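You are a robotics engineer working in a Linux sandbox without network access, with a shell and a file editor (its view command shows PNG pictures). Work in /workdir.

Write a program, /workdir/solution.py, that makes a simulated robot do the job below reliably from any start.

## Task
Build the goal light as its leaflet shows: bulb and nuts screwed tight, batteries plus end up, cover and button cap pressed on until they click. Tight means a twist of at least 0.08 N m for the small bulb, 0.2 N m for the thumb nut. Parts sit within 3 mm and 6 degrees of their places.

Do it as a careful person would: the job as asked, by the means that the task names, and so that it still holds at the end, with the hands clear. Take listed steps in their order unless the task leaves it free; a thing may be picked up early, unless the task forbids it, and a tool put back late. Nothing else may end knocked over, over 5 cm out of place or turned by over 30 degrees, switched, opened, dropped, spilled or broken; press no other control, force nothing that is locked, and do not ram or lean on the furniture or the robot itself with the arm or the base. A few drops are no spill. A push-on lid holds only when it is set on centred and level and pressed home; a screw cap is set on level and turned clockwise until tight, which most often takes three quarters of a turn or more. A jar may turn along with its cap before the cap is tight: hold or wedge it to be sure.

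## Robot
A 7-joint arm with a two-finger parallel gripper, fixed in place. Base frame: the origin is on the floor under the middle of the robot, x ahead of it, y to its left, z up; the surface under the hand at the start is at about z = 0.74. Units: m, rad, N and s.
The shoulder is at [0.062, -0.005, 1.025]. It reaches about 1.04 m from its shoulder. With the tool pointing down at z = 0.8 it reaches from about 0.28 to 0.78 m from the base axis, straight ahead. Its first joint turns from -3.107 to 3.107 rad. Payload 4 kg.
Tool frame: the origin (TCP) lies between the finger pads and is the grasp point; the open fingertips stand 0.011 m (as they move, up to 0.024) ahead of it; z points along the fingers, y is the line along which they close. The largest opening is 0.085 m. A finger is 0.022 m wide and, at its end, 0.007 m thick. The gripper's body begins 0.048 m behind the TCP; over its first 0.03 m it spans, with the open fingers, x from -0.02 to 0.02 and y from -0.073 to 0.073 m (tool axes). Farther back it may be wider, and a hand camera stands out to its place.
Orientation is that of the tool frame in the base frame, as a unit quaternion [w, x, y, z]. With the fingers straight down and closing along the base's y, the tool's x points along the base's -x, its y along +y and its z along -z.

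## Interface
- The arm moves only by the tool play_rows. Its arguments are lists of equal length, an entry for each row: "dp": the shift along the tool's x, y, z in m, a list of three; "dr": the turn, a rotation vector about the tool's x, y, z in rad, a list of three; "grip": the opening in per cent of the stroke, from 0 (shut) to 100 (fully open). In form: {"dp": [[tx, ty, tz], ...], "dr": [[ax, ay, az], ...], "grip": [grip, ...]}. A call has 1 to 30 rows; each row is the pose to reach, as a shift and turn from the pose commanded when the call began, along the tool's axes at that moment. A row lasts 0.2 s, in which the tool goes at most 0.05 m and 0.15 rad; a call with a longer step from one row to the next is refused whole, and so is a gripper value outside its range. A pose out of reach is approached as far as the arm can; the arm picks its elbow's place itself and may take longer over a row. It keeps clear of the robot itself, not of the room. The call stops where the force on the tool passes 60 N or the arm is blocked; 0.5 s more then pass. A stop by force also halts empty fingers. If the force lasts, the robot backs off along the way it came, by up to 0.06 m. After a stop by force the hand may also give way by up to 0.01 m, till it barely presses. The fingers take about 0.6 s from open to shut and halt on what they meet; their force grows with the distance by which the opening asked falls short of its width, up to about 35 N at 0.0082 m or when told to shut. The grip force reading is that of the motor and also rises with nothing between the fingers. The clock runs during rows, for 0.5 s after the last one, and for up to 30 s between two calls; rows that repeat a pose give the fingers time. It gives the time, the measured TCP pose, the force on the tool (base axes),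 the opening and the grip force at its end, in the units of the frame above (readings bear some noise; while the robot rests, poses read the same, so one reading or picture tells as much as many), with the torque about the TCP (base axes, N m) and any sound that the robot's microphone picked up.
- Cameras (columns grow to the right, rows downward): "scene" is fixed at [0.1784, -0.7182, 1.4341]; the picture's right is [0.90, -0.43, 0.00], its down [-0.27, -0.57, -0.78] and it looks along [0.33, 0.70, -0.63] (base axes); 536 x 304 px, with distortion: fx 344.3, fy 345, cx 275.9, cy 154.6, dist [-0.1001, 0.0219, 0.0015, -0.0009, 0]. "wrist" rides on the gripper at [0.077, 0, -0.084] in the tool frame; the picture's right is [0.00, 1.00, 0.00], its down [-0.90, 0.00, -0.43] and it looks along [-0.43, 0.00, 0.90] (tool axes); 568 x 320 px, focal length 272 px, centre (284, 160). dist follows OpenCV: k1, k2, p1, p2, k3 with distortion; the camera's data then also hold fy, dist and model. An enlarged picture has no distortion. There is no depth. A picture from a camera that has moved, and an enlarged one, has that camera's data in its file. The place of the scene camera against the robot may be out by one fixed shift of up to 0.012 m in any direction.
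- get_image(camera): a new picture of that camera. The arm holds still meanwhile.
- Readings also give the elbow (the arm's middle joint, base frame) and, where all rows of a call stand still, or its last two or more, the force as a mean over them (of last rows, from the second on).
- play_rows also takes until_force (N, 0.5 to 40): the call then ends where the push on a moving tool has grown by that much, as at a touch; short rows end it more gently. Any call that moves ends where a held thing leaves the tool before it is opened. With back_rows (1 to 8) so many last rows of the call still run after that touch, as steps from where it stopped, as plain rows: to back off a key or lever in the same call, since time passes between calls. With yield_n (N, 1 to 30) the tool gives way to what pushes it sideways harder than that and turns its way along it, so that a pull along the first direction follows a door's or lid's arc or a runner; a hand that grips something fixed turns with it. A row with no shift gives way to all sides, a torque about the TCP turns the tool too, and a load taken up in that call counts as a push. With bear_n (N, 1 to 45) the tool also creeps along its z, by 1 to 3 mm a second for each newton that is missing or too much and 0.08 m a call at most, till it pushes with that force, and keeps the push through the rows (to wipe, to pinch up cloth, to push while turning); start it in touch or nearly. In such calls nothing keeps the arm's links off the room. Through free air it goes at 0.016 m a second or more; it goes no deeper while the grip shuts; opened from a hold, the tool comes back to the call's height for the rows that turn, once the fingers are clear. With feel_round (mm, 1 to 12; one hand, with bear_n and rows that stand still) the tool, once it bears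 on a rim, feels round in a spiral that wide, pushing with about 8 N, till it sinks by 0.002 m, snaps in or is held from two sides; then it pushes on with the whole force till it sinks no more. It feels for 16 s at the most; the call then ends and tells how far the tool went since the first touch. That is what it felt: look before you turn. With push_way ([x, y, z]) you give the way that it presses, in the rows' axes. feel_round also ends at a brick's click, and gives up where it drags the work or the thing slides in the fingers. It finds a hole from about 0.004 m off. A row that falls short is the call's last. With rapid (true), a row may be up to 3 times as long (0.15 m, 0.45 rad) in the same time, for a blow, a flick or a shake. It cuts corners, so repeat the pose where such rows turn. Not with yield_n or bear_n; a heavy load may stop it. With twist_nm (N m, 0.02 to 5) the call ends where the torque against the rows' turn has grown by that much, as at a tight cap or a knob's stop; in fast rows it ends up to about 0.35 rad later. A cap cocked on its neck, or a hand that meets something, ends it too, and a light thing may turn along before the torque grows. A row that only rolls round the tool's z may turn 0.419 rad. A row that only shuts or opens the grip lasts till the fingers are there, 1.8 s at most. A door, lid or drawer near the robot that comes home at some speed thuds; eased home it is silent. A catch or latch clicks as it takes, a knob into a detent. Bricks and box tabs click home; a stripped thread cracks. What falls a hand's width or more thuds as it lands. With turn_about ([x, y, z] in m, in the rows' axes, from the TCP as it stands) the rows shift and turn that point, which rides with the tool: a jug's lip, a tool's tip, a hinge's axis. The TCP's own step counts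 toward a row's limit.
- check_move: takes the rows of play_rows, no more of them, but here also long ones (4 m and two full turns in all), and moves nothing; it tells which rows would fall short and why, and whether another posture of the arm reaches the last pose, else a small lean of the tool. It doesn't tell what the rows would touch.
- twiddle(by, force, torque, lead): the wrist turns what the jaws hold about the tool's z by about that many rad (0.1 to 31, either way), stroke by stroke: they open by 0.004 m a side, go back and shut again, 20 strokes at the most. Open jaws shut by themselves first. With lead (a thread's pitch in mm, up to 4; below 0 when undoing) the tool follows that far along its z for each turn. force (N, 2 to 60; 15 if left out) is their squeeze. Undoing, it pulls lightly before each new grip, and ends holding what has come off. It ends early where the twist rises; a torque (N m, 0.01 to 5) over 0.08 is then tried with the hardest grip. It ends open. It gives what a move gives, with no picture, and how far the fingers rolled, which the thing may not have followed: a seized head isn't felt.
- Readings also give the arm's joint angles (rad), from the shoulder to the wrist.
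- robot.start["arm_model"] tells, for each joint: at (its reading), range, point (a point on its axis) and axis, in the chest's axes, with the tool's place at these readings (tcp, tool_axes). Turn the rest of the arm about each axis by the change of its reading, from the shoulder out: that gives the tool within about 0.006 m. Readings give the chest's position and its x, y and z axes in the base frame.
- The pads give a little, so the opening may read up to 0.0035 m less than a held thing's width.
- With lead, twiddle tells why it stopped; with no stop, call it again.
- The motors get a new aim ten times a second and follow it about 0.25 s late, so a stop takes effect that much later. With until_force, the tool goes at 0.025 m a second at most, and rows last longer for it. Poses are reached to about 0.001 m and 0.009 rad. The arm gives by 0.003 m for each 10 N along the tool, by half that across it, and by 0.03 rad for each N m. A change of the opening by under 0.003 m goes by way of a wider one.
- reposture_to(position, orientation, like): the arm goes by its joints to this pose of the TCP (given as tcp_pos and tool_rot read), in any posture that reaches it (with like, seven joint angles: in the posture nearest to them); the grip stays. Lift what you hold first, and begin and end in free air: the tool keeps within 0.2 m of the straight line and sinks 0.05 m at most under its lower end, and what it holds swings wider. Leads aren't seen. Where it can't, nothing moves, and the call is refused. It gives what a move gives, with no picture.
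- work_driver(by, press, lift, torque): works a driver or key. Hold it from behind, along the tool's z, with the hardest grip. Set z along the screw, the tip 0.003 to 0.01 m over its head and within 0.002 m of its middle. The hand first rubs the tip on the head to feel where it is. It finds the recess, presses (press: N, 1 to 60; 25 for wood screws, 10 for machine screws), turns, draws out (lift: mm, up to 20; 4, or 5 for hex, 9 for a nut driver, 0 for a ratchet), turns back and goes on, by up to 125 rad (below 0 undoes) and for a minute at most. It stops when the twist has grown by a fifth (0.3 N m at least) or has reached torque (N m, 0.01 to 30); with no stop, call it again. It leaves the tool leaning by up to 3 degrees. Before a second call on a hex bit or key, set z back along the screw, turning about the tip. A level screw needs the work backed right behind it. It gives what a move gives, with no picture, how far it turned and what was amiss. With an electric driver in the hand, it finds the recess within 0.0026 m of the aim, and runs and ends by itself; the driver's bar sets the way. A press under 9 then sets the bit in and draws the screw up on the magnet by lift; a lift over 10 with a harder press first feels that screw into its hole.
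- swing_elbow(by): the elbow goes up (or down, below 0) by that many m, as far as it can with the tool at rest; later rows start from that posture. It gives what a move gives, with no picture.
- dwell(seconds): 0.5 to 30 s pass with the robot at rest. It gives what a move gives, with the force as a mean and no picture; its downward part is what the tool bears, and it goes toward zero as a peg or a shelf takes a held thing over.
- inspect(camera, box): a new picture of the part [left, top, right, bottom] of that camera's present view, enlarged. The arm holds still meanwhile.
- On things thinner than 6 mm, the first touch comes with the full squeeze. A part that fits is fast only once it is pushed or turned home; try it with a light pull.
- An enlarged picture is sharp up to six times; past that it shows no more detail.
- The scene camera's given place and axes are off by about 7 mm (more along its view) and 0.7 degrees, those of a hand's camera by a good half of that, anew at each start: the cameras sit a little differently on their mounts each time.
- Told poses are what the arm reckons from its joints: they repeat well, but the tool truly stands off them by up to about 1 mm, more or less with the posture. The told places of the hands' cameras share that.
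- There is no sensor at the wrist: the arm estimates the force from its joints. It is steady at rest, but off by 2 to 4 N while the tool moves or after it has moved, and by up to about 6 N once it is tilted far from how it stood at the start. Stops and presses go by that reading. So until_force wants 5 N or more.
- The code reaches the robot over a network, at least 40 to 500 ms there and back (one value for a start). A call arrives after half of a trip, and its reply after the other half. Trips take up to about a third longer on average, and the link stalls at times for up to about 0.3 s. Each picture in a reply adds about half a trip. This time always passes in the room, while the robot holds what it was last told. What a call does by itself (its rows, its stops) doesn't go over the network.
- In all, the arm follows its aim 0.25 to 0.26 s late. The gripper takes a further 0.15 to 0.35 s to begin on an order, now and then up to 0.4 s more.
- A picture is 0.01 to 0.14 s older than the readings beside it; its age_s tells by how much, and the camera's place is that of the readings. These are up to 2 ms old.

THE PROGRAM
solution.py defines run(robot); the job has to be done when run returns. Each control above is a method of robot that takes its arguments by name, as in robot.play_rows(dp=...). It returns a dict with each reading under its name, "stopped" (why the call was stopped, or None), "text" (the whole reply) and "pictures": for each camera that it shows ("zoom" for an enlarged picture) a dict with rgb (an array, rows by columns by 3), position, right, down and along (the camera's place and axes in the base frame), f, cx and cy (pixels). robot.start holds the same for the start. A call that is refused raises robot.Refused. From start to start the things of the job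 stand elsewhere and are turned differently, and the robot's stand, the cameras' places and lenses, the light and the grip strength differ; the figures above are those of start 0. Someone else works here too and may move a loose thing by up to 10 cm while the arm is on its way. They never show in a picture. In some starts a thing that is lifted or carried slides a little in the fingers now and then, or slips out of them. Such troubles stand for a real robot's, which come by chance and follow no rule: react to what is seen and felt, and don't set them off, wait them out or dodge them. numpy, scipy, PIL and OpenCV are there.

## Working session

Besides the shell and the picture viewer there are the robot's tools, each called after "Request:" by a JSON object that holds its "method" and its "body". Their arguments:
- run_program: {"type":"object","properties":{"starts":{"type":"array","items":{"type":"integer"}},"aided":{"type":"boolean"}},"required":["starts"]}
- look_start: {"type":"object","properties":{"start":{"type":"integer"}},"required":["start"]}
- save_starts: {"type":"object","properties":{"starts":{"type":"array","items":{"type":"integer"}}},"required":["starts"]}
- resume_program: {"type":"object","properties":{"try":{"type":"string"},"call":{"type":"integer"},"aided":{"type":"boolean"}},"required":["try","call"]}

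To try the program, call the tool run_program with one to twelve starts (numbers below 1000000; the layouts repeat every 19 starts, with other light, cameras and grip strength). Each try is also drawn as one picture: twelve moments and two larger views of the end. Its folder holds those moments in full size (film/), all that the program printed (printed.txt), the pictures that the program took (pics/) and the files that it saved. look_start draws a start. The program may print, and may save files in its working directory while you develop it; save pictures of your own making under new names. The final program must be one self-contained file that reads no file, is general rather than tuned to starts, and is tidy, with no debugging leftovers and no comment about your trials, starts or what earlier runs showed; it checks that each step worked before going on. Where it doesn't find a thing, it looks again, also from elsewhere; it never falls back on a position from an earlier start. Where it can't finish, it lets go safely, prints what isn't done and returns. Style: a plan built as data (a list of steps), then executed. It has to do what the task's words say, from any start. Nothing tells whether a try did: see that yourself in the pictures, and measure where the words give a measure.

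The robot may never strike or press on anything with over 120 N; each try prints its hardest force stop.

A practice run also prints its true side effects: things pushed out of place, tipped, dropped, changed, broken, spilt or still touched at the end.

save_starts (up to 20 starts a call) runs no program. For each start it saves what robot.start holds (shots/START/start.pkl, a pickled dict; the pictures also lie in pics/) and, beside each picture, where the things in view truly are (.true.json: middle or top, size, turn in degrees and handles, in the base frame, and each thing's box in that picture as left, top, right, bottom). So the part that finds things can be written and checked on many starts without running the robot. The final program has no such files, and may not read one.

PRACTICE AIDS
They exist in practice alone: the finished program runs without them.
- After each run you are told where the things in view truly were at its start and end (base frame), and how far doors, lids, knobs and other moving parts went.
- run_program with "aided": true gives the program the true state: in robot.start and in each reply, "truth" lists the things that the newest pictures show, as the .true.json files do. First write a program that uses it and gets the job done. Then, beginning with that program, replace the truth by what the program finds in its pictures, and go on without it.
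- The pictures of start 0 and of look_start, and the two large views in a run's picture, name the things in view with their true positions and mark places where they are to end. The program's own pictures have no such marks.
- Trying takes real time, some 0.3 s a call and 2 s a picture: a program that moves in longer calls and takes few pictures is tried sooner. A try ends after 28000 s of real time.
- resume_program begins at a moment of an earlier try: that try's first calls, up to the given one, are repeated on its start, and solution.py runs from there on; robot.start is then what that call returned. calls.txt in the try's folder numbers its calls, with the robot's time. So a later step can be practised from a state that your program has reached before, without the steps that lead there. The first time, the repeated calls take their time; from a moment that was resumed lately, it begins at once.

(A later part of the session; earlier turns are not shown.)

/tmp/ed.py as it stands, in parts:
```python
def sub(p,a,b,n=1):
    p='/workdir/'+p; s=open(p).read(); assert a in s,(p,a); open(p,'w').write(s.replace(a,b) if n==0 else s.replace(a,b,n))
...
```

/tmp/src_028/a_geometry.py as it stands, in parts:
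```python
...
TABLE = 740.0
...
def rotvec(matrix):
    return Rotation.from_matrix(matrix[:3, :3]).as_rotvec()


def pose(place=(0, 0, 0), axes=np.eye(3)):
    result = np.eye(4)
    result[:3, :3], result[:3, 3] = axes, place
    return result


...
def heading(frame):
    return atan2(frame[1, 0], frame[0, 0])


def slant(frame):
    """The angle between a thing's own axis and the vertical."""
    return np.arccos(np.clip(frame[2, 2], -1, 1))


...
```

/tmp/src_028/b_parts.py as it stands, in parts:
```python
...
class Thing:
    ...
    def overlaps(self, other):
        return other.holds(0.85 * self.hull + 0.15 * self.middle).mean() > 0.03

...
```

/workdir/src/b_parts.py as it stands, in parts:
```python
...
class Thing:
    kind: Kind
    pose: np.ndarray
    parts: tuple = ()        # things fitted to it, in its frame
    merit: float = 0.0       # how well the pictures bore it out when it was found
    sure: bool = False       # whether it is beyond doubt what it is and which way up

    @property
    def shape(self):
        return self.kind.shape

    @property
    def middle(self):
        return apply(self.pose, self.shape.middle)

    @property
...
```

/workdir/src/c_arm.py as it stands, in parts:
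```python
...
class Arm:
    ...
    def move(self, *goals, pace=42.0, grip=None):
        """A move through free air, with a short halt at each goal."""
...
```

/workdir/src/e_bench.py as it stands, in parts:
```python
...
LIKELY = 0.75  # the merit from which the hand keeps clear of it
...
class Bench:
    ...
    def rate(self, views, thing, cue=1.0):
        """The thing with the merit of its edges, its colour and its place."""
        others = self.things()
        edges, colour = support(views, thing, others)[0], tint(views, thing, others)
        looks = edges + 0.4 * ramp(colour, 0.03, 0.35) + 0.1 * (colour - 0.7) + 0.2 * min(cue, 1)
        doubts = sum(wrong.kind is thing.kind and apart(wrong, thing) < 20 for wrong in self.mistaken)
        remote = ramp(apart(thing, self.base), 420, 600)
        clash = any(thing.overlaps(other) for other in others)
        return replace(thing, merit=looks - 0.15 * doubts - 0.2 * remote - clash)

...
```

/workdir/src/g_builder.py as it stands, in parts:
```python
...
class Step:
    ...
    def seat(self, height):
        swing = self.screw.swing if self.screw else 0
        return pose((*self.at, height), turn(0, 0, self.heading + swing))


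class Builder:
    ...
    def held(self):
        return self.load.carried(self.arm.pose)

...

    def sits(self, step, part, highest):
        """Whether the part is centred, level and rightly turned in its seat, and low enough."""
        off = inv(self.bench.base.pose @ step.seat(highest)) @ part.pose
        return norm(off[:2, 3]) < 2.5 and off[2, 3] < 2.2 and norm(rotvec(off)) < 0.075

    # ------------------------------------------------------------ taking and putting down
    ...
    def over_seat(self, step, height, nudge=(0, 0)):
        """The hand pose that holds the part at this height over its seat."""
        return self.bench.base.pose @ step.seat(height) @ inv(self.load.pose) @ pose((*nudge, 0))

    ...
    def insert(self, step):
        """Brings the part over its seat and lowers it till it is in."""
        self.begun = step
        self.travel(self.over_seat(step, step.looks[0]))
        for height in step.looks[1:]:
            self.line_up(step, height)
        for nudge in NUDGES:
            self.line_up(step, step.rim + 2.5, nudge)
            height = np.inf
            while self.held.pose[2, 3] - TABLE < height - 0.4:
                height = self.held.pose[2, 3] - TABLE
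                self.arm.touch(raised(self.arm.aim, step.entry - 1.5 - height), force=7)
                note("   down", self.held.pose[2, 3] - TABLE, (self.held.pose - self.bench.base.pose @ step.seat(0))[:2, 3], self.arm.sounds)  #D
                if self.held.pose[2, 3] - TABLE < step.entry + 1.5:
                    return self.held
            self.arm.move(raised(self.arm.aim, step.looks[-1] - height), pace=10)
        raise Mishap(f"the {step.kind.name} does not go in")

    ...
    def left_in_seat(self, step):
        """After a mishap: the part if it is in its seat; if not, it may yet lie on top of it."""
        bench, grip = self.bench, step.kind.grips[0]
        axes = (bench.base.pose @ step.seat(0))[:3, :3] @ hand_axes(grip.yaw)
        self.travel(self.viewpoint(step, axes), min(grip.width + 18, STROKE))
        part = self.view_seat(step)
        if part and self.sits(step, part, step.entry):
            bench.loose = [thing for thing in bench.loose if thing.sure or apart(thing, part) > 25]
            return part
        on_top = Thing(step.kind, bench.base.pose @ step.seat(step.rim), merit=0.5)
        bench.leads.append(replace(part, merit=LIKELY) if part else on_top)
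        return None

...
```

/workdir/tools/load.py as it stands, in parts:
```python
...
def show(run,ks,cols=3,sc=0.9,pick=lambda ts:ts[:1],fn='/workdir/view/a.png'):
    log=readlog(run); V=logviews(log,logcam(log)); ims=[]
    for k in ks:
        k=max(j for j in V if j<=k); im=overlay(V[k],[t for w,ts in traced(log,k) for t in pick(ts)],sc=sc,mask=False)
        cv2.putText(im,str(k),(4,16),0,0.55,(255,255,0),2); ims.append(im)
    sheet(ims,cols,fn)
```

```bash
cd /workdir; cat src/a_geometry.py src/c_arm.py
```

```text
"""Builds the goal light: bulb, reflector, lens, guard, nuts, batteries, cover, button cap.

Everything is found with the hand camera: colour proposes where a thing may be, and an edge
model of the thing confirms and measures it. Lengths are in millimetres, angles in radians,
and poses are 4 x 4 matrices in the robot's base frame.
"""
from collections import Counter
from copy import copy
from dataclasses import dataclass, replace
from functools import lru_cache
from itertools import product
from math import atan2, ceil, pi

import cv2
import numpy as np
from numpy.linalg import inv, norm
from scipy.spatial.transform import Rotation

TABLE = 740.0
UP = np.array([0.0, 0.0, 1.0])
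DOWN = np.diag([-1.0, 1.0, -1.0])


class Mishap(Exception):
    """Something went wrong that a fresh look and another attempt may put right."""


# ---------------------------------------------------------------- poses

def turn(*vector):
    return cv2.Rodrigues(np.array(vector, float))[0]


def rotvec(matrix):
    return Rotation.from_matrix(matrix[:3, :3]).as_rotvec()


def pose(place=(0, 0, 0), axes=np.eye(3)):
    result = np.eye(4)
    result[:3, :3], result[:3, 3] = axes, place
    return result


def apply(frame, points):
    return np.asarray(points, float) @ frame[:3, :3].T + frame[:3, 3]


def shifted(frame, shift):
    return pose(shift) @ frame


def raised(frame, height):
    return shifted(frame, height * UP)


def turned(frame, rotation, pivot):
    return pose(pivot - rotation @ pivot, rotation) @ frame


def wrap(angle, period=2 * pi):
    return (angle + period / 2) % period - period / 2


def heading(frame):
    return atan2(frame[1, 0], frame[0, 0])


def slant(frame):
    """The angle between a thing's own axis and the vertical."""
    return np.arccos(np.clip(frame[2, 2], -1, 1))


def hand_axes(yaw, lean=0.0):
    """Fingers down; yaw pi puts the camera on the +x side, and a lean tips the fingers that way."""
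    return turn(0, 0, yaw) @ turn(0, lean, 0) @ DOWN


def split(frame):
    """A hand pose as its tilt (a level rotation vector) and its yaw."""
    axis = np.cross(-UP, frame[:3, 2])
    tilt = axis * atan2(norm(axis), -frame[2, 2]) / max(norm(axis), 1e-9)
    return tilt, heading(turn(*-tilt) @ frame[:3, :3] @ DOWN)


def ramp(value, low, high):
    return np.clip((value - low) / (high - low), 0, 1)


# ---------------------------------------------------------------- shapes
# An edge is an array with a row for each of its points: the place, then the tangent.

SPACING = 2.5
SKIN = 0.5


def arc(radius, z, at=(0, 0), start=0.0, stop=2 * pi):
    count = max(10, int(radius * (stop - start) / SPACING))
    a = start + (np.arange(count) + 0.5) / count * (stop - start)
    return np.column_stack([at[0] + radius * np.cos(a), at[1] + radius * np.sin(a), z + 0 * a,
                            -np.sin(a), np.cos(a), 0 * a])


def polar(radius, angle, z):
    return radius * np.cos(angle), radius * np.sin(angle), z


def line(start, stop, spacing=SPACING):
    way = np.subtract(stop, start)
    count = max(2, int(norm(way) / spacing))
    places = start + np.outer((np.arange(count) + 0.5) / count, way)
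    return np.hstack([places, np.tile(way / norm(way), (count, 1))])


def rectangle(x0, x1, y0, y1, z, spacing=SPACING):
    corners = [(x0, y0, z), (x1, y0, z), (x1, y1, z), (x0, y1, z)]
    return np.vstack([line(corners[i - 1], corners[i], spacing) for i in range(4)])


class Block:
    def __init__(self, x0, x1, y0, y1, z0, z1):
        self.low, self.high = np.array([x0, y0, z0], float), np.array([x1, y1, z1], float)
        self.corners = np.array(list(product(*zip(self.low, self.high))))

    def holds(self, points):
        return ((points > self.low + SKIN) & (points < self.high - SKIN)).all(-1)

    def distance(self, points):
        """How far points lie outside the block; below zero inside it."""
        out = np.maximum(self.low - points, points - self.high)
        most = np.maximum(np.maximum(out[..., 0], out[..., 1]), out[..., 2])
        return np.sqrt(np.maximum(out, 0) ** 2 @ np.ones(3)) + np.minimum(most, 0)

    def edges(self):
        return np.vstack([line(a, b) for a, b in product(self.corners, repeat=2)
                          if (a != b).sum() == 1 and (a <= b).all()])

    def silhouette(self, eye):
        return np.empty((0, 6))


class Lathe:
    """A body of revolution, given by (radius, height) from the bottom up."""

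    def __init__(self, *profile, bore=0.0, at=(0, 0), half=False):
        self.r, self.z = np.array([(0, profile[0][1]), *profile, (0, profile[-1][1])], float).T
        self.bore, self.at, self.half = bore, np.array([*at, 0.0]), half
        self.corners = np.vstack([arc(r, z, at, stop=pi if half else 2 * pi)[:, :3] for r, z in profile])

    def holds(self, points):
        x, y, z = np.moveaxis(points - self.at, -1, 0)
        r = np.hypot(x, y)
        inside = (z > self.z[0] + SKIN) & (z < self.z[-1] - SKIN)
        inside &= r < np.interp(z, self.z[1:-1], self.r[1:-1]) - SKIN
        if self.bore:
            inside &= r > self.bore + SKIN
        return inside & (y > 0) if self.half else inside

    def silhouette(self, eye):
        x, y, z = eye - self.at
        away, bearing = max(np.hypot(x, y), 1e-6), atan2(y, x)
        out, up = np.diff(self.z), -np.diff(self.r)
        offset = out * self.r[:-1] + up * (self.z[:-1] - z)
        edges = [np.empty((0, 6))]
        for i in range(1, len(out)):
            rim = arc(self.r[i], self.z[i])
            towards = rim[:, :2] @ (x, y) / self.r[i]
            faces = out[i - 1:i + 1, None] * towards > offset[i - 1:i + 1, None]
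            edges.append(rim[faces[0] != faces[1]])
            if abs(offset[i]) < out[i] * away:
                spread = np.arccos(offset[i] / (out[i] * away))
                for a in (bearing - spread, bearing + spread):
                    edges.append(line(*[polar(self.r[j], a, self.z[j]) for j in (i, i + 1)]))
        edges = np.vstack(edges)
        return (edges[edges[:, 1] > 0] if self.half else edges) + [*self.at, 0, 0, 0]


class Wires:
    """Thin rods, each through a list of points; they hide next to nothing."""

    def __init__(self, radius, *rods):
        self.radius = radius
        self.middles = np.vstack([line(a, b, 7) for rod in rods for a, b in zip(rod, rod[1:])])
        self.corners = self.middles[:, :3]

    def holds(self, points):
        return np.zeros(points.shape[:-1], bool)

    def silhouette(self, eye):
        aside = np.cross(self.middles[:, 3:], eye - self.corners)
        aside *= self.radius / np.maximum(norm(aside, axis=1, keepdims=True), 1e-6)
        return np.vstack([self.middles + np.hstack([side * aside, 0 * aside]) for side in (-1, 1)])


class Shape:
    """Solids, which hide what is behind them and have a silhouette, and fixed edges.

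    The edges `under` it show only from below; `filling` adds to the points that mark it as an obstacle.
    """

    def __init__(self, solids, *edges, under=(), filling=()):
        self.solids, self.fixed, self.under = solids, np.vstack(edges), under
        self.corners = np.vstack([solid.corners for solid in solids])
        self.hull = np.vstack([np.zeros(3), self.corners, *[edge[:, :3] for edge in (*edges, *filling)]])
        self.box = Block(*np.column_stack([self.corners.min(0), self.corners.max(0)]).ravel())
        self.middle = (self.box.low + self.box.high) / 2
        self.height = self.box.high[2]
        self.radius = norm(self.corners[:, :2], axis=1).max()
        self.size = norm(self.corners - self.middle, axis=1).max()

    def edges(self, eye):
        silhouettes = [solid.silhouette(eye) for solid in self.solids]
        return np.vstack([self.fixed, *silhouettes, *(self.under if eye[2] < 0 else ())])

    def holds(self, points):
        inside = self.box.holds(points)
        near = points[inside]
        inside[inside] = np.any([solid.holds(near) for solid in self.solids], 0)
        return inside


# ---------------------------------------------------------------- the arm

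SHOULDER = np.array([60.0, 0.0, 1025.0])
UPPER_ARM, FOREARM, WRIST = 421.0, 314.0, 309.5
FOLDED, STRETCHED = 290.0, 718.0    # the wrist stays between these distances from the shoulder
STROKE = 85.2
CAMERA = pose((76.9, 0, -84.6), np.array([[0, 1, 0], [-0.9022, 0, -0.4313], [-0.4313, 0, 0.9022]]).T)
FRAME = np.array([568, 320])
FOCAL = 272.0
HOUSING = [Block(x0, x1, -y, y, -300, z) for x0, x1, y, z in (
    (-20, 20, 66, -48), (-38, 38, 66, -72), (-56, 0, 15, -78), (58, 98, 15, -68), (-46, 86, 48, -118))]


def fingertip(opening):
    """How far the fingertips stand ahead of the tool's origin."""
    return np.interp(opening, (0, 28, 47, 58, 68, 85), (23.8, 23.7, 21.4, 19.4, 16.6, 10.8))


@lru_cache
def fingers(opening, back):
    """Both fingers with their links as blocks in the tool frame, cut off at the depth `back`."""
    inner, tip = opening / 2, fingertip(opening)
    sections = ((11, inner, inner + 8, tip), (13, inner, inner + 14, tip - 17),
                (19.5, inner, min(inner + 33, 73), tip - 40))
    return [Block(-x, x, *sorted((side * y0, side * y1)), back, z)
            for x, y0, y1, z in sections for side in (-1, 1)]


@lru_cache
def hand(opening):
    """The whole hand as blocks in the tool frame, drawn out backwards along its approach."""
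    return fingers(opening, -300) + HOUSING


def azimuth(frame):
    return atan2(frame[1, 3] - SHOULDER[1], frame[0, 3] - SHOULDER[0])


def roll(frame):
    """About what the last joint reads at this hand pose."""
    return wrap(split(frame)[1] - azimuth(frame) - pi)


def stretch(frame):
    """How far the wrist lies from the shoulder at this hand pose."""
    return norm(apply(frame, (0, 0, -WRIST)) - SHOULDER)


def bend(frame):
    """The angle between the forearm and the fingers at this hand pose, with the elbow up."""
    wrist = apply(frame, (0, 0, -WRIST)) - SHOULDER
    along, span = wrist / norm(wrist), np.clip(norm(wrist), FOLDED, STRETCHED)
    above = UP - along * along[2]
    foot = (span ** 2 + UPPER_ARM ** 2 - FOREARM ** 2) / (2 * span)
    forearm = (span - foot) * along - np.sqrt(UPPER_ARM ** 2 - foot ** 2) * above / norm(above)
    return np.arccos(np.clip(forearm @ frame[:3, 2] / FOREARM, -1, 1))


def strained(frame):
    return stretch(frame) > STRETCHED or bend(frame) > 1.98


def reachable(frame):
    return stretch(frame) > FOLDED and not strained(frame) and abs(roll(frame)) < 2.8


def within_reach(frame, ahead=0.0):
    """The pose tipped away from the robot as far as need be, about a point this far along the fingers."""
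    tip = turn(0.015 * np.sin(azimuth(frame)), -0.015 * np.cos(azimuth(frame)), 0)
    for _ in range(60):
        if not strained(frame):
            break
        frame = turned(frame, tip, apply(frame, (0, 0, ahead)))
    return frame


def backed(frame, height):
    """The pose drawn back along the fingers till it is this much higher."""
    return frame @ pose((0, 0, height / frame[2, 2]))


def clearance(frames, opening, points, load=None):
    """How near the hand and its load come to the points, at any of these poses."""
    least, blocks = 40.0, hand(opening)
    for frame in frames:
        local = apply(inv(frame), points[norm(points[:, :2] - frame[:2, 3], axis=1) < 230])
        least = min(body.distance(local).min(initial=least) for body in blocks + [load] * bool(load))
    return least


def lowest(frame, blocks, floor=TABLE):
    """How far the lowest corner of these blocks of the hand is above the floor."""
    return apply(frame, np.vstack([block.corners for block in blocks]))[:, 2].min() - floor


def path(start, goal, pace):
    """Poses from start to goal, at most `pace` apart, that turn the way the last joint allows."""
    tilts = split(start)[0], split(goal)[0]
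    yaws = [azimuth(frame) + pi + roll(frame) for frame in (start, goal)]
    if abs(wrap(yaws[1] - yaws[0])) < 0.2 < abs(yaws[1] - yaws[0]):
        yaws[1] = yaws[0] + wrap(yaws[1] - yaws[0])
    angle = np.hypot(yaws[1] - yaws[0], norm(tilts[1] - tilts[0]))
    count = max(1, ceil(norm(goal[:3, 3] - start[:3, 3]) / pace), ceil(angle / 0.124))
    return [pose((1 - s) * start[:3, 3] + s * goal[:3, 3],
                 turn(*((1 - s) * tilts[0] + s * tilts[1])) @ hand_axes((1 - s) * yaws[0] + s * yaws[1]))
            for s in np.arange(1, count + 1) / count]


class Arm:
    """Moves by poses in the base frame and keeps track of the pose last commanded."""

    def __init__(self, robot):
        self.robot = robot
        self.sounds = []
        self.read(robot.start)
        self.aim, self.grip = self.pose, self.opening

    def read(self, reply):
        w, x, y, z = reply["tool_rot"]
        self.pose = pose(1000 * np.array(reply["tcp_pos"]), Rotation.from_quat((x, y, z, w)).as_matrix())
        self.opening = 1000 * reply["opening"]
        self.joints, self.force = reply["joint angles"], norm(reply["force"])
        self.sounds += [row for row in reply["text"].splitlines() if row.startswith("heard")]
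        return reply["stopped"] or ""

    def heard(self, sound):
        return any(sound in row for row in self.sounds)

    def play(self, poses, grips=None, **options):
        """Runs the poses as rows and returns why they stopped, if they did."""
        grips = grips or [self.grip] * len(poses)
        for first in range(0, len(poses), 30):
            rows = [inv(self.aim) @ frame for frame in poses[first:first + 30]]
            openings = np.clip(grips[first:first + 30], 0, STROKE)
            stopped = self.read(self.robot.play_rows(
                dp=[(row[:3, 3] / 1000).tolist() for row in rows],
                dr=[rotvec(row).tolist() for row in rows],
                grip=(100 * (openings / STROKE)).tolist(), **options))
            start, self.aim, self.grip = self.aim, self.aim @ rows[-1], openings[-1]
            if "on the row's line" in stopped:
                way = self.aim[:3, 3] - start[:3, 3]
                self.aim = shifted(self.aim, way * (way @ (self.pose - self.aim)[:3, 3]) / (way @ way))
            elif stopped:
                self.aim = self.pose
            if stopped:
                return stopped
        return ""

    def move(self, *goals, pace=42.0, grip=None):
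        """A move through free air, with a short halt at each goal."""
        poses = [self.aim]
        for goal in goals:
            poses += path(poses[-1], goal, pace) + [goal]
        stopped = self.play(poses[1:], None if grip is None else [grip] * (len(poses) - 1))
        if not stopped and norm((self.pose - self.aim)[:3, 3]) > 2.5:
            stopped = self.play([self.aim] * 4)
        error, pressing = inv(self.aim) @ self.pose, self.force > 8
        if stopped or norm(error[:3, 3]) > (4 if pressing else 9):
            if not pressing:
                self.aim = self.pose
            raise Mishap(f"a move was cut short ({stopped or 'fell short'})")
        self.aim = self.aim @ pose(0.4 * error[:3, 3], turn(*0.4 * rotvec(error)))

    def settle(self, goal, point):
        """Feels its way to the goal, and corrects till this point of the tool is right over its place."""
        if self.touch(goal, force=10, pace=5):
            raise Mishap("something is in the way")
        for _ in range(4):
            self.move(goal, pace=15)
            if norm((apply(goal, point) - apply(self.pose, point))[:2]) < 0.3:
                return

    def touch(self, goal, force=6.0, pace=1.5):
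        """A slow straight move that ends at a touch; returns whether there was one."""
        stopped = self.play(path(self.aim, goal, pace), until_force=force)
        if stopped and "force" not in stopped:
            raise Mishap(f"a move was cut short ({stopped})")
        return bool(stopped)

        self.play([self.aim], [opening])

    def twiddle(self, **options):
        stopped = self.read(self.robot.twiddle(**options))
        self.aim, self.grip = self.pose, self.opening
        return stopped

    def raise_elbow(self):
        """Brings the elbow back over the arm once it has wandered off to one side."""
        if abs(self.joints[2]) > 0.6:
            before = self.joints[2]  #D
            self.read(self.robot.swing_elbow(by=0.2))
            note("   elbow", before, self.joints[2], (self.pose - self.aim)[:3, 3])  #D

    def reposture(self, goal):
        """Goes to the goal and, if the arm finds a way, brings the elbow straight above the arm."""
        x, y, z, w = Rotation.from_matrix(goal[:3, :3]).as_quat()
        for last_try in (False, True):
            try:
                self.read(self.robot.reposture_to(
                    position=(goal[:3, 3] / 1000).tolist(), orientation=[w, x, y, z],
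                    like=[azimuth(goal), 0.4, 0, 1.4, 0, 1.3, roll(goal)]))
                self.aim = goal if norm((goal - self.pose)[:3, 3]) < 3 else self.pose
                return
            except self.robot.Refused:
                if not last_try:
                    self.play([self.aim @ pose(axes=turn(0, 0, angle))
                               for angle in np.linspace(0, self.joints[6], 9)[1:]])
                    self.move(goal)
```

```bash
cd /workdir; cat tools/load.py; cat tools/n.sh tools/m.sh; grep -n "reflector" runs/029_start49/notes.txt | head -20
```

```text
import glob,pickle,types
_src=''.join(open(f).read() for f in sorted(glob.glob('/workdir/src/[a-z]_*.py')))
exec(compile(_src,'main','exec'))
np.set_printoptions(suppress=True,precision=2,linewidth=200)
def mkview(cam,item,opening=85):
    n,p,q,c=item[:4]
    return View(cam,c,pose(np.array(p)*1e3,Rotation.from_quat([*q[1:],q[0]]).as_matrix()),item[4] if len(item)>4 else opening)
def overlay(v,things,others=(),sc=1.5,gamma=0.8,mask=True):
    im=cv2.resize(((v.image/255).clip(0,1)**gamma*255).astype(np.uint8),None,fx=sc,fy=sc,interpolation=cv2.INTER_CUBIC)
    if mask:
        cs,_=cv2.findContours(cv2.resize((v.clear<.5).astype(np.uint8),im.shape[1::-1]),cv2.RETR_LIST,cv2.CHAIN_APPROX_NONE); cv2.drawContours(im,cs,-1,(0,255,255),1)
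    for t in things:
        for u in (v.contour(t,[o for o in (*things,*others) if o is not t])[1]+.5)*sc-.5: cv2.circle(im,(int(round(u[0])),int(round(u[1]))),1,(0,255,0),-1)
    return im
def sheet(ims,cols,fn='/workdir/view/a.png'):
    H=max(i.shape[0] for i in ims); W=max(i.shape[1] for i in ims); rows=(len(ims)+cols-1)//cols
    M=np.zeros((rows*H,cols*W,3),np.uint8)
    for k,i in enumerate(ims):
        r,c=divmod(k,cols); M[r*H:r*H+i.shape[0],c*W:c*W+i.shape[1]]=i
    cv2.imwrite(fn,M[:,:,::-1])
def unpack(o):
    if isinstance(o,dict) and o.get('pictures'):
        o=dict(o); o['pictures']={k:{**v,'rgb':cv2.imdecode(np.frombuffer(v['rgb'],np.uint8),cv2.IMREAD_UNCHANGED)} for k,v in o['pictures'].items()}
    return o
def readlog(run): return pickle.load(open(glob.glob(f'/workdir/runs/{run}*/log.pkl')[0],'rb'))
def logviews(log,cam):
    "call index -> View"
    out={}
    for i,(name,kw,o) in enumerate(log):
        if isinstance(o,str): continue
        if 'tcp_pos' in o:
            w,x,y,z=o['tool_rot']; tool=pose(1e3*np.array(o['tcp_pos']),Rotation.from_quat((x,y,z,w)).as_matrix()); op=1e3*o['opening']
        if name in('get_image','inspect') and kw['camera']=='wrist':
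            out[i]=View(cam,list(unpack(o)['pictures'].values())[0],tool,op)
    return out
def note(*a,things=()): print(*[np.round(x,2).tolist() if isinstance(x,(np.ndarray,float,np.floating)) else x for x in a])

KINDS={k.name:k for k in (*LOOSE_KINDS,BASE)}
def logcam(log):
    cam=Camera(None); cam.mount,cam.wood=log[0][1]['camera']; return cam
def traced(log,k): return [(what,[Thing(KINDS[n],p) for n,p in ts]) for i,what,ts in log[0][1].get('trace',[]) if i==k]
def show(run,ks,cols=3,sc=0.9,pick=lambda ts:ts[:1],fn='/workdir/view/a.png'):
    log=readlog(run); V=logviews(log,logcam(log)); ims=[]
    for k in ks:
        k=max(j for j in V if j<=k); im=overlay(V[k],[t for w,ts in traced(log,k) for t in pick(ts)],sc=sc,mask=False)
        cv2.putText(im,str(k),(4,16),0,0.55,(255,255,0),2); ims.append(im)
    sheet(ims,cols,fn)
#!/bin/bash
# n.sh run from to
awk -v a=$2 -v b=$3 '{ if (match($0,/^\[[0-9]+/)) k=substr($0,2,RLENGTH-1)+0; if (k>=a && k<=b) print }' /workdir/runs/$1*/notes.txt | sed 's/  */ /g; s/, / /g' | cut -c1-150
#!/bin/bash
# m.sh run from to : terse notes
/workdir/tools/n.sh $1 $2 $3 | grep -v "twiddle\|elbow\|\] base\|\] load\|!!!!\|\] ==\|\] down\|practice drop" | sed 's/While trying to [^:]*: /!! /; s/ [0-9]*s\]/]/; s/slant /s/; s/ open [0-9.]*//' | cut -c1-${4:-120}
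20:[63 177s] == set the reflector
21:[63 177s]   take reflector slant 0.0 tilt 0.0 roll 2.25 w 47 open 65 back 0.0 room 17.62 leaves 0 direct
22:[66 183s]    confirm reflector [561.71, 290.23] 0.8 0.37
24:While trying to set the reflector: something has been moved.
25:[67 183s] == set the reflector
29:[92 262s]    identify reflector [562.23, 289.8, 768.0] 1.38/s0.00/z0 1.11/s0.00/z0 0.88/s3.14/z0 0.80/s3.14/z0 | 1.38/s0.00/z0 1.38/s0.00/z0 1.38/s0.00/z0 0.88/s3.14/z0 0.94/s3.14/z12
30:[92 262s]   take reflector slant 0.0 tilt 0.0 roll 2.25 w 47 open 65 back 0.0 room 17.56 leaves 0 direct
31:[95 296s]    confirm reflector [562.21, 290.09] 0.79 0.46
32:[98 299s]    confirm reflector [562.14, 290.03] 0.78 0.27
43:While trying to set the reflector: the reflector does not sit in its place.
44:[119 335s] == set the reflector
51:[149 423s]    identify reflector [667.32, -615.58, 763.5] 0.67/s1.57/z0 0.66/s1.57/z0 0.59/s0.00/z0 0.57/s0.00/z0 | 0.74/s1.54/z0 0.73/s1.53/z1 0.73/s1.53/z0 0.61/s0.15/z0 0.57/s0.13/z1
52:[159 476s]    identify reflector [429.7, 495.71, 763.5] 0.74/s1.57/z0 0.72/s3.14/z0 0.72/s3.14/z0 0.70/s0.00/z0 | 0.74/s0.24/z0 0.66/s1.85/z0 0.76/s2.87/z0 0.75/s2.94/z0 0.66/s0.18/z0
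53:[169 530s]    identify reflector [518.7, 134.91, 796.0] 0.96/s3.14/z28 0.83/s1.57/z28 0.82/s1.57/z28 0.82/s3.14/z28 | 0.37/s0.00/z28 0.96/s3.14/z28 -0.14/s1.57/z26 -0.05/s1.29/z13 0.96/s3.14/z28
55:While trying to set the reflector: no reflector is to be seen.
56:[169 530s] == set the reflector
61:[196 641s]    identify reflector [527.56, 137.47, 791.5] 0.69/s1.57/z28 0.68/s1.57/z28 0.22/s0.00/z28 -0.12/s0.00/z28 | 0.22/s0.00/z28 0.73/s1.57/z37 -0.22/s1.23/z9 0.22/s0.00/z28 0.22/s0.00/z28
62:[206 694s]    identify reflector [435.84, 388.37, 769.26] 0.74/s3.14/z0 0.73/s1.57/z0 0.73/s3.14/z0 0.71/s0.00/z0 | 0.64/s0.16/z0 0.73/s3.13/z11 0.82/s1.45/z3 0.79/s2.93/z11 0.65/s0.21/z0
63:[206 694s]    identify reflector [928.48, 128.72, 768.0] 0.13/s0.00/z0 0.13/s0.00/z0 0.13/s1.57/z0 0.13/s1.57/z0 | 0.13/s2.06/z0 0.13/s0.00/z0 0.13/s0.00/z0 0.13/s1.57/z0 0.13/s1.57/z0
65:While trying to set the reflector: no reflector is to be seen.
```

```bash
cd /workdir; tools/n.sh 029_start49 90 125; echo; grep -n "set the reflector" runs/029_start52/notes.txt | head -3; tools/n.sh 029_start52 60 160; sed -n 95,122p $(ls -d runs/029_start49*)/calls.txt | cut -c1-200
```

```text
[92 262s] identify reflector [562.23 289.8 768.0] 1.38/s0.00/z0 1.11/s0.00/z0 0.88/s3.14/z0 0.80/s3.14/z0 | 1.38/s0.00/z0 1.38/s0.00/z0 1.38/s0.00/z0 
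[92 262s] take reflector slant 0.0 tilt 0.0 roll 2.25 w 47 open 65 back 0.0 room 17.56 leaves 0 direct
[95 296s] confirm reflector [562.21 290.09] 0.79 0.46
[98 299s] confirm reflector [562.14 290.03] 0.78 0.27
[101 305s] closed 46.7 [-0.24 0.17 0.0]
[102 305s] load 0.7 [-0.2 0.0 -0.0 0.4 0.0] | 0.72 [0.0 -0.0 -0.3 0.5 0.0] 46.7 
[105 314s] base 0.67 [-0.06 0.24] 6.15
[105 314s] load 0.55 [0.0 0.1 0.0 -0.1 -0.0] | 0.62 [-1.4 -0.0 1.4 -0.3 -0.0] 46.7 
[111 322s] base 0.67 [0.1 0.04] 7.13
[111 322s] load 0.67 [0.1 -0.0 -0.1 0.0 -0.0] | 0.56 [-1.4 -0.1 4.9 3.8 0.0] 46.7 
[116 332s] down 28.47 [-0.04 -0.55] []
[119 335s] base 0.66 [-0.31 -0.07] 6.04
[119 335s] seat 0.75 [0.4 -0.0 0.7 0.8 0.2 -9.9] | 0.75 [0.4 0.0 0.8 0.7 0.2 -9.9] 0.550000011920929
[119 335s] !!!!
While trying to set the reflector: the reflector does not sit in its place.
[119 335s] == set the reflector

37:[121 282s] == set the reflector
55:While trying to set the reflector: the reflector does not sit in its place.
56:[155 331s] == set the reflector
[62 120s] confirm bulb [779.94 262.32] 0.64 0.41
[65 126s] closed 27.9 [0.42 0.13 0.71]
[66 126s] load 0.43 [1.8 -0.9 0.3 0.4 -1.1] | 0.48 [1.6 -1.9 1.7 -1.7 -3.2] 27.9 
[69 131s] load 0.41 [-0.0 -0.0 -0.1 -0.0 -0.0] | 0.35 [18.1 0.1 -10.5 146.4 -2.2] 27.9 
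[71 137s] put down [448.53 -27.02 741.02] 0.11 740.32
[73 142s] elbow 1.12 0.19 [0.1 0.28 -0.11]
[82 162s] identify bulb [448.27 -28.58 763.85] 1.28/s0.00/z0 0.86/s1.31/z0 0.86/s1.31/z0 0.80/s1.57/z0 | 1.29/s0.00/z1 1.29/s0.00/z1 0.89/s1.13/z1 0.8
[82 162s] take bulb slant 0.0 tilt 0.0 roll -0.06 w 28 open 46 back 0.0 room 40.0 leaves 0 direct
[85 174s] confirm bulb [447.98 -28.48] 0.72 0.33
[88 176s] confirm bulb [447.68 -28.26] 0.73 0.37
[91 181s] closed 27.2 [0.12 -0.24 0.1]
[92 181s] load 0.66 [0.1 -0.1 -0.2 0.2 -0.0] | 0.67 [0.7 -0.2 -0.8 0.1 -0.0] 27.2 
[95 186s] base 0.86 [-0.06 1.24] -2.2
[95 186s] load 0.59 [0.1 -0.0 -0.1 0.0 0.0] | 0.57 [0.6 0.1 -0.5 0.5 0.0] 27.2 
[101 192s] base 0.84 [0.09 -0.1] -5.6
[101 192s] load 0.53 [0.0 0.0 -0.1 -0.0 0.0] | 0.51 [5.2 0.1 1.0 19.0 0.2] 27.2 
[107 200s] down 36.96 [-0.21 -0.09] []
[115 245s] twiddle 0.11 []
[117 266s] twiddle 0.11 the twist []
[119 280s] twiddle 0.14 the twist []
[121 282s] base 0.82 [-0.42 0.25] -3.62
[121 282s] seat 0.65 [0.0 -0.1 0.7 0.3 0.2 0.0] | 0.65 [0.0 -0.1 0.6 0.3 0.3 0.0] 0.8700000047683716
[121 282s] == set the reflector
[121 282s] take reflector slant 0.0 tilt 0.0 roll -2.69 w 47 open 65 back 0.0 room 19.33 leaves 0 direct
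[124 290s] confirm reflector [497.11 191.11] 0.79 1.53
[127 292s] confirm reflector [497.48 190.92] 0.74 1.88
[130 297s] closed 46.8 [-0.18 -0.12 -0.5]
[131 297s] load 0.59 [-0.0 0.1 -0.0 0.4 -0.0] | 0.6 [0.1 0.1 -0.2 0.5 0.0] 46.8 
[134 304s] base 0.72 [-0.62 -0.01] 3.93
[134 304s] load 0.46 [0.1 -0.1 -2.0 0.1 -0.0] | 0.47 [-1.5 -0.2 4.3 7.5 -0.1] 46.4 
[140 311s] base 0.69 [0.22 -0.07] 4.81
[140 311s] load 0.52 [-0.2 -0.1 0.9 -0.4 -0.0] | 0.59 [-3.0 -0.1 11.4 9.2 0.0] 46.4 
[146 320s] down 29.81 [0.06 0.18] []
[147 322s] down 29.72 [0.2 0.23] []
[149 323s] base 0.68 [0.01 -0.17] 4.84
[149 323s] load 0.49 [-0.2 -0.0 -0.1 -0.5 0.0] | 0.63 [-0.9 -0.0 4.7 4.5 0.0] 46.4 SWUNG
[152 329s] down 26.51 [-0.47 0.32] []
[155 331s] base 0.69 [-0.36 0.54] 3.63
[155 331s] seat 0.77 [0.6 0.5 0.4 0.7 -0.1 14.8] | 0.78 [0.6 0.6 0.5 0.7 -0.1 14.8] 0.6700000166893005
[155 331s] !!!!
While trying to set the reflector: the reflector does not sit in its place.
[155 331s] == set the reflector
95 296.7 s inspect
96 297.6 s get_image
97 299.2 s play_rows
98 299.5 s inspect
99 301.1 s play_rows
100 303.9 s play_rows
101 305.3 s play_rows
102 305.6 s inspect
103 308.1 s play_rows
104 314.2 s play_rows
105 314.4 s inspect
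106 317.3 s play_rows
107 318.6 s play_rows
108 319.8 s play_rows
109 321.1 s play_rows
110 322.4 s play_rows
111 322.7 s inspect
112 324.4 s play_rows
113 325.6 s play_rows
114 326.9 s play_rows
115 328.1 s play_rows
116 331.8 s play_rows
117 333.7 s play_rows
118 335.3 s play_rows
119 335.6 s inspect
120 338.3 s play_rows
121 340.5 s play_rows
122 342.6 s play_rows
```

```bash
cd /workdir; cat > /tmp/s.py <<'E'
from load import *
show('029_start49',[95,98,102,105,111,119],cols=2,sc=1.3)
E
tools/py /tmp/s.py
```

```text
(no output)
```

View /workdir/view/a.png

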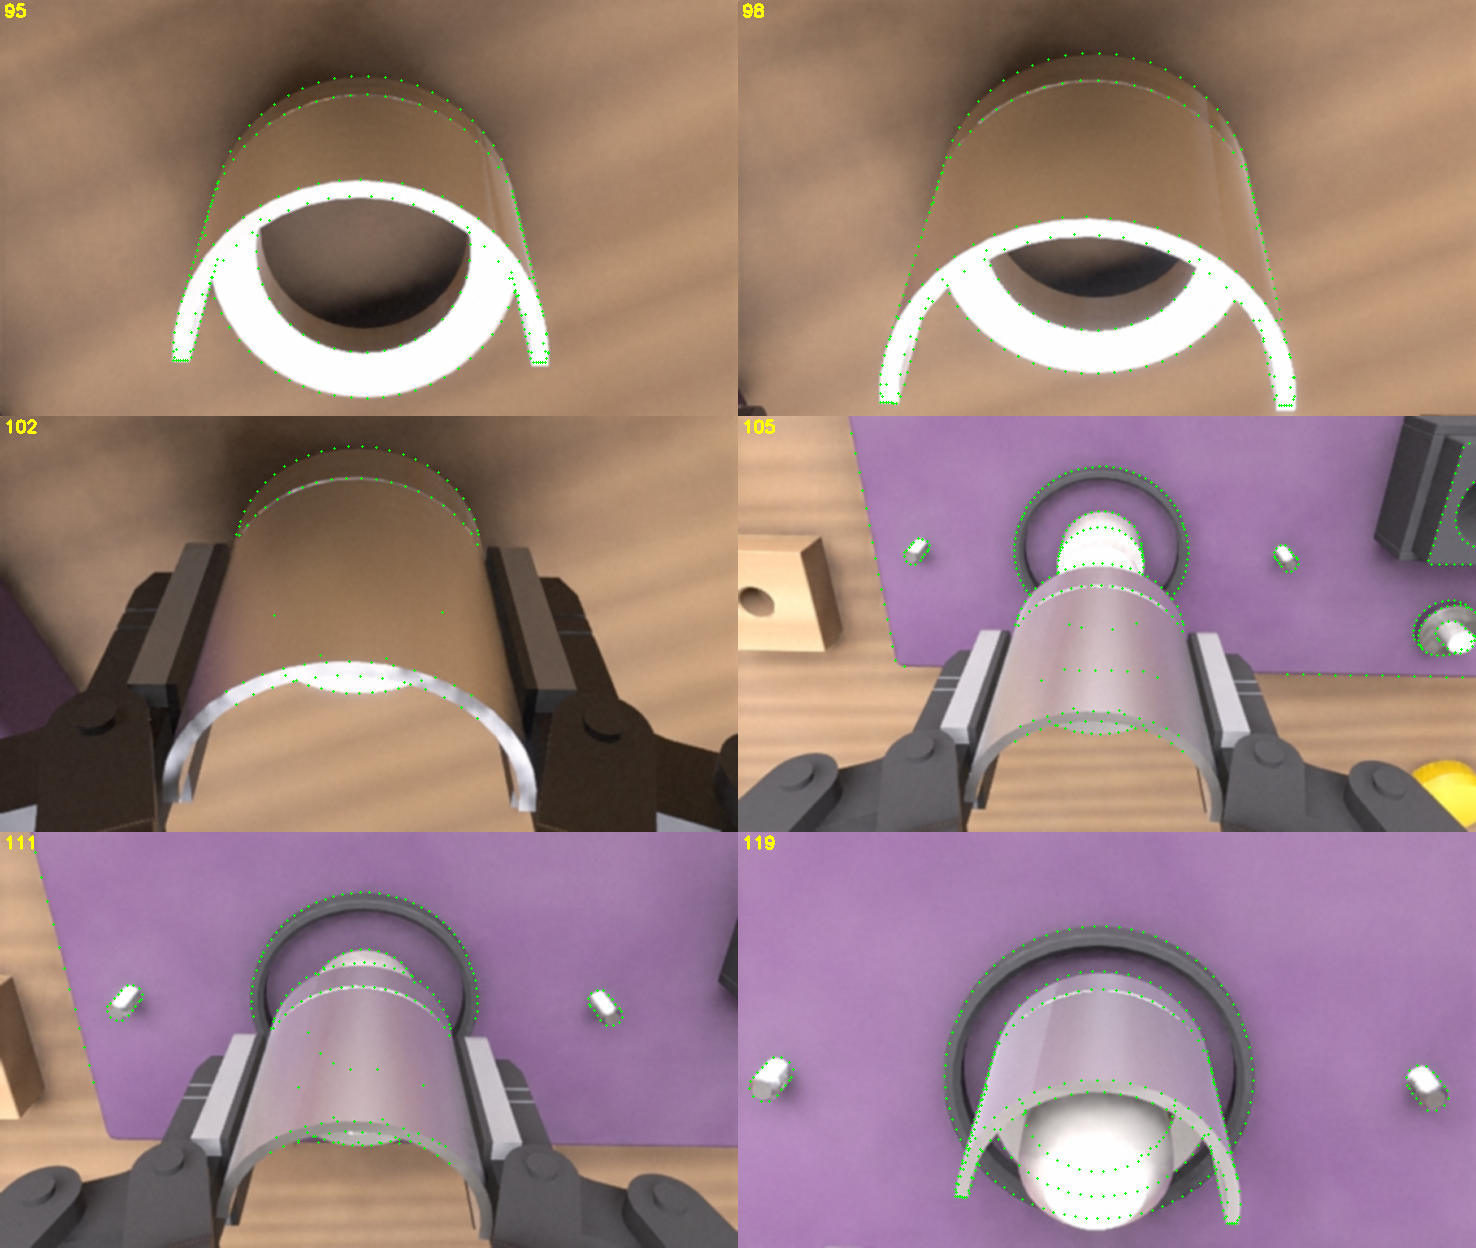

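```bash
cd /workdir; cp -r src /tmp/src_029; for d in runs/02[2-9]*; do grep -H -A6 "\] *seat" $d/notes.txt | grep "identify" | sed 's/runs.//; s/.notes.txt//; s/  */ /g; s/, / /g' | cut -c1-230; done | grep -v 029_start49 | grep -v 029_start52 | grep "z[1-9][0-9]" | head -40
```

```text
028_start46-[66 150s] identify bulb [522.8 160.99 791.85] 1.35/s0.00/z28 0.82/s1.57/z28 0.81/s1.57/z28 0.78/s1.31/z28 | 1.36/s0.01/z29 1.36/s0.01/z29 0.89/s1.62/z34 0.92/s1.62/z33 0.88/s1.56/z35
028_start47-[386 849s] identify thumb nut [564.3 108.55 785.88] 0.27/s3.14/z40 0.24/s1.57/z40 0.22/s0.00/z40 0.20/s1.57/z40 | -0.30/s0.20/z14 -0.45/s2.86/z17 0.38/s1.19/z33 0.39/s1.27/z30 0.42/s1.96/z46
028_start47-[390 870s] identify thumb nut [542.93 -596.74 752.62] 0.38/s1.57/z0 0.18/s1.57/z0 0.10/s0.00/z0 0.07/s3.14/z0 | 0.09/s0.26/z12 0.44/s1.60/z27 0.20/s1.56/z16 0.10/s0.98/z5 0.09/s2.73/z0
028_start47-[395 884s] identify thumb nut [556.82 794.02 747.5] 0.65/s0.00/z0 0.63/s3.14/z0 0.45/s1.57/z0 0.37/s1.57/z0 | 0.69/s0.41/z6 0.71/s0.73/z16 0.63/s2.56/z0 0.38/s1.56/z0 0.46/s1.69/z34grep: runs/024_start100/notes.txt: No such file or directory
grep: runs/024_start101/notes.txt: No such file or directory
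```

```bash
cd /workdir; cat tools/build.py; cat dev/harness.py 2>/dev/null | head -120; ls dev tools
```

```text
import glob,sys,re
src=''.join(open(f).read().rstrip('\n')+'\n\n\n' for f in sorted(glob.glob('/workdir/src/[a-z]_*.py')))
if 'final' in sys.argv:
    src=''.join(l for l in src.splitlines(True) if not l.rstrip().endswith('#D')).rstrip('\n')+'\n'
else:
    for f in sys.argv[1:]: src+=open(f).read()
    src+=open('/workdir/tools/devtail.py').read()
open('/workdir/solution.py','w').write(src); compile(src,'s','exec'); print(len(src.splitlines()),'lines')
dev:
stress.py
survey.py
tumble.py

tools:
build.py
cal0.py
cal1.py
cal2.py
cal3.py
chk1.py
data.py
devtail.py
dims.py
dims2.py
dims3.py
dump.py
ed.py
exhead.py
exlib.py
geo.py
load.py
lst.py
m.sh
mont.py
n.sh
py
sheet.py
where.py
```

```bash
cd /workdir; cat tools/ed.py; cat tools/devtail.py; cat > /tmp/e.py <<'E'
from ed import *
sub('b_parts','''    sure: bool = False       # whether it is beyond doubt what it is and which way up
''','''    sure: bool = False       # whether it is beyond doubt what it is and which way up
    nested: bool = False     # whether it was seen on its seat, where it may enclose a piece of the base
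''')
sub('e_bench','''        clash = any(thing.overlaps(other) for other in others)
''','''        clash = any(thing.overlaps(other) for other in (self.loose if thing.nested else others))
''')
sub('g_builder','''        bench.leads.append(replace(part, merit=LIKELY) if part else on_top)''',
'''        bench.leads.append(replace(part, merit=np.inf, nested=True) if part else on_top)''')
sub('g_builder','''    def sits(self, step, part, highest):
        """Whether the part is centred, level and rightly turned in its seat, and low enough."""
        off = inv(self.bench.base.pose @ step.seat(highest)) @ part.pose
        return norm(off[:2, 3]) < 2.5 and off[2, 3] < 2.2 and norm(rotvec(off)) < 0.075
''','''    def sits(self, step, part, highest, twist=0.06):
        """Whether the part is centred, low enough, level and rightly turned in its seat."""
        off = inv(self.bench.base.pose @ step.seat(highest)) @ part.pose
        return norm(off[:2, 3]) < 2.5 and off[2, 3] < 2.2 and slant(off) < 0.07 and abs(heading(off)) < twist
''')
sub('g_builder','''        """Brings the part over its seat and lowers it till it is in."""
        self.begun = step
''','''        """Brings the part over its seat and lowers it till it is in; one that is in is turned straight."""
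        self.begun = step
        if self.sits(step, self.held, step.entry, twist=pi):
            self.arm.move(self.over_seat(step, self.held.pose[2, 3] - TABLE))
            return self.held
''')
E
tools/py /tmp/e.py; grep -h "\] *seat" runs/02[89]*/notes.txt | sed 's/, / /g; s/  */ /g' | awk '{print $4,$8,$9,$10}' | tr -d '[]' | awk '{printf "%s/%s/%s/%s  ", $1,$2,$3,$4} END{print ""}' | fold -w 200
```

```text
def sub(p,a,b,n=1):
    p='/workdir/'+p; s=open(p).read(); assert a in s,(p,a); open(p,'w').write(s.replace(a,b) if n==0 else s.replace(a,b,n))
def between(p,a,b,new):
    p='/workdir/'+p; s=open(p).read(); i=s.index(a); j=s.index(b,i) if b else len(s); open(p,'w').write(s[:i]+new+s[j:])


# ---- development harness
import pickle as _pickle, traceback as _tb, time as _time
def _pack(o):
    o = dict(o)
    if o.get("pictures"):
        o["pictures"] = {k: {**v, "rgb": cv2.imencode(".png", np.ascontiguousarray(v["rgb"]))[1].tobytes()} for k, v in o["pictures"].items()}
    return o
class _Recorder:
    def __init__(s, robot):
        s._r, s.Refused, s.start = robot, robot.Refused, robot.start
        s.log, s.t = [("start", {}, _pack(robot.start))], robot.start.get("t", 0)
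    def __getattr__(s, name):
        f = getattr(s._r, name)
        def call(**kw):
            try: o = f(**kw)
            except s.Refused as e:
                s.log.append((name, kw, str(e))); raise
            s.log.append((name, kw, _pack(o))); s.t = o.get("t", s.t)
            return o
        return call
_REC = None
_LINES = []
_QUIET = ()
_print = print
def print(*a):
    _print(*a)
    if not str(a[0]).startswith("["): _LINES.append(" ".join(map(str, a)))
def note(*a, things=()):
    if things: _REC.log[0][1].setdefault("trace", []).append((len(_REC.log) - 1, a[0].strip(), [(t.kind.name, t.pose.copy()) for t in things]))
    if a[0].strip() in _QUIET: return _LINES.append(" ".join(map(str, [f"[{len(_REC.log)-1} {_REC.t:.0f}s]", *[np.round(x, 2).tolist() if isinstance(x, (np.ndarray, float, np.floating)) else x for x in a]])))
    _LINES.append(" ".join(map(str, [f"[{len(_REC.log)-1} {_REC.t:.0f}s]", *[np.round(x, 2).tolist() if isinstance(x, (np.ndarray, float, np.floating)) else x for x in a]])))
    if a[0].strip() in ("!!!!",): print(f"[{len(_REC.log)-1} {_REC.t:.0f}s]", *[np.round(x, 2).tolist() if isinstance(x, (np.ndarray, float, np.floating)) else x for x in a])
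_run = run
def run(robot):
    global _REC
    _REC = _Recorder(robot)
    try: _run(_REC)
    except Exception: print(_tb.format_exc())
    finally: _pickle.dump(_REC.log, open("log.pkl", "wb")); open("notes.txt", "w").write("\n".join(_LINES) + "\n")
    print("cpu", round(_time.process_time()), "sim", round(_REC.t), "calls", len(_REC.log))
def _state(b):
    T = lambda ts: [(t.kind.name, t.pose) for t in ts]
    be = b.bench
    return dict(call=len(_REC.log) - 1, aim=b.arm.aim, grip=b.arm.grip, mount=b.camera.mount, wood=b.camera.wood, base=be.base.pose,
                fitted=T(be.base.parts), loose=T(be.loose), clutter=be.clutter, area=be.area)
def checkpoint(b, todo):
    if not todo or b.bench.base is None: return
    step = todo[0]
    _REC.log[0][1][step.name] = _pickle.loads(_pickle.dumps(_state(b)))
_QUIETPRINT = ("practice drop",)
_print2 = print
def print(*a):
    if any(q in str(a[0]) for q in _QUIETPRINT) or str(a[0]).endswith("!!!!") or (len(a) > 1 and a[1] == "!!!!"):
        return _LINES.append(" ".join(map(str, a))) if not str(a[0]).startswith("[") else None
    _print(f"[{len(_REC.log)-1}]", *a); _LINES.append(" ".join(map(str, a)))
0.14/1.2/-2.2/-0.1  0.59/0.5/0.1/0.0  0.25/0.9/-1.1/-112.7  0.77/0.9/-0.1/-0.6  0.35/-0.5/2.5/0.0  0.78/0.8/-0.0/-0.8  0.14/-0.0/-0.4/-0.0  0.63/0.4/-0.3/0.0  0.28/4.2/-4.2/203.6  0.73/1.0/-0.3/-0.3  
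0.89/0.2/-1.2/0.0  0.2/0.1/-0.2/-155.8  0.89/0.2/-0.5/0.0  0.65/-0.5/0.2/-0.6  -0.06/0.7/-0.6/0.0  0.69/0.1/0.4/-0.0  0.62/0.4/0.1/0.0  0.77/0.8/0.3/0.9  0.89/-0.3/-1.1/0.0  0.66/-0.5/-0.2/-0.8  0.75/
0.6/0.3/-0.0  0.73/-0.7/0.6/0.0  0.63/-0.6/0.5/-0.0  0.68/-0.0/0.2/0.0  0.75/0.1/0.1/0.1  0.84/-0.3/0.1/0.0  0.62/0.3/-0.1/0.0  0.75/0.8/0.2/-9.9  0.74/0.6/-0.1/-9.9  0.77/0.8/0.1/-10.0  0.76/0.9/0.1/
-9.9  0.78/0.6/-0.1/-10.1  0.78/0.8/-0.0/-10.0  0.77/0.7/-0.1/-10.1  0.62/0.4/0.1/0.0  0.75/0.8/-0.0/-0.2  0.89/0.3/-1.0/-0.0  0.64/-0.4/-0.1/-1.1  0.72/0.2/0.6/-0.0  0.73/-0.8/0.5/0.0  0.16/-0.5/4.7/
0.0  0.02/-1.0/1.0/-0.0  0.66/-0.5/1.1/0.0  0.17/4.3/-0.6/0.0  0.72/-0.0/0.7/-0.0  0.21/0.0/0.0/-4.4  0.25/-0.5/-2.0/-1.8  0.77/0.1/-0.5/-0.5  0.86/-0.6/-0.3/0.0  0.63/0.3/0.2/0.0  0.78/0.9/0.2/-0.8  
0.89/0.5/-1.0/-0.0  0.63/-0.1/0.0/-1.1  0.7/0.6/1.7/-0.0  0.74/-0.7/0.5/0.0  0.66/-0.1/-0.2/0.0  0.72/0.5/0.4/-0.0  0.73/-0.0/-0.6/-0.0  0.84/-0.5/0.2/0.0  0.65/0.3/0.2/0.0  0.77/0.7/-0.1/14.8  0.76/0
.7/-0.2/14.7  0.77/0.6/-0.3/14.9  0.77/0.7/-0.4/14.8  0.76/0.6/-0.2/14.8  0.78/0.6/-0.2/14.8  0.77/0.7/-0.2/14.9  0.76/0.7/-0.3/14.8  0.61/0.2/0.3/0.0  0.79/0.7/-0.0/-0.5  0.89/-0.1/-0.9/0.0  0.64/-0.
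2/0.2/0.4  0.75/1.1/-0.6/-0.0  0.76/0.6/0.2/0.0  0.65/0.6/0.2/0.0  0.71/-0.2/0.6/0.0  0.75/0.5/0.0/-0.1  0.83/-0.0/0.0/0.0  Traceback (most recent call last):
  File "/tmp/e.py", line 2, in <module>
    sub('b_parts','''    sure: bool = False       # whether it is beyond doubt what it is and which way up
    ~~~^^^^^^^^^^^^^^^^^^^^^^^^^^^^^^^^^^^^^^^^^^^^^^^^^^^^^^^^^^^^^^^^^^^^^^^^^^^^^^^^^^^^^^^^^^^^^^^^^^^
    ''','''    sure: bool = False       # whether it is beyond doubt what it is and which way up
    ^^^^^^^^^^^^^^^^^^^^^^^^^^^^^^^^^^^^^^^^^^^^^^^^^^^^^^^^^^^^^^^^^^^^^^^^^^^^^^^^^^^^^^^^^^^^
        nested: bool = False     # whether it was seen on its seat, where it may enclose a piece of the base
        ^^^^^^^^^^^^^^^^^^^^^^^^^^^^^^^^^^^^^^^^^^^^^^^^^^^^^^^^^^^^^^^^^^^^^^^^^^^^^^^^^^^^^^^^^^^^^^^^^^^^
    ''')
    ^^^^
  File "/tmp/ed.py", line 2, in sub
    p='/workdir/'+p; s=open(p).read(); assert a in s,(p,a); open(p,'w').write(s.replace(a,b) if n==0 else s.replace(a,b,n))
                       ~~~~^^^
FileNotFoundError: [Errno 2] No such file or directory: '/workdir/b_parts'
```

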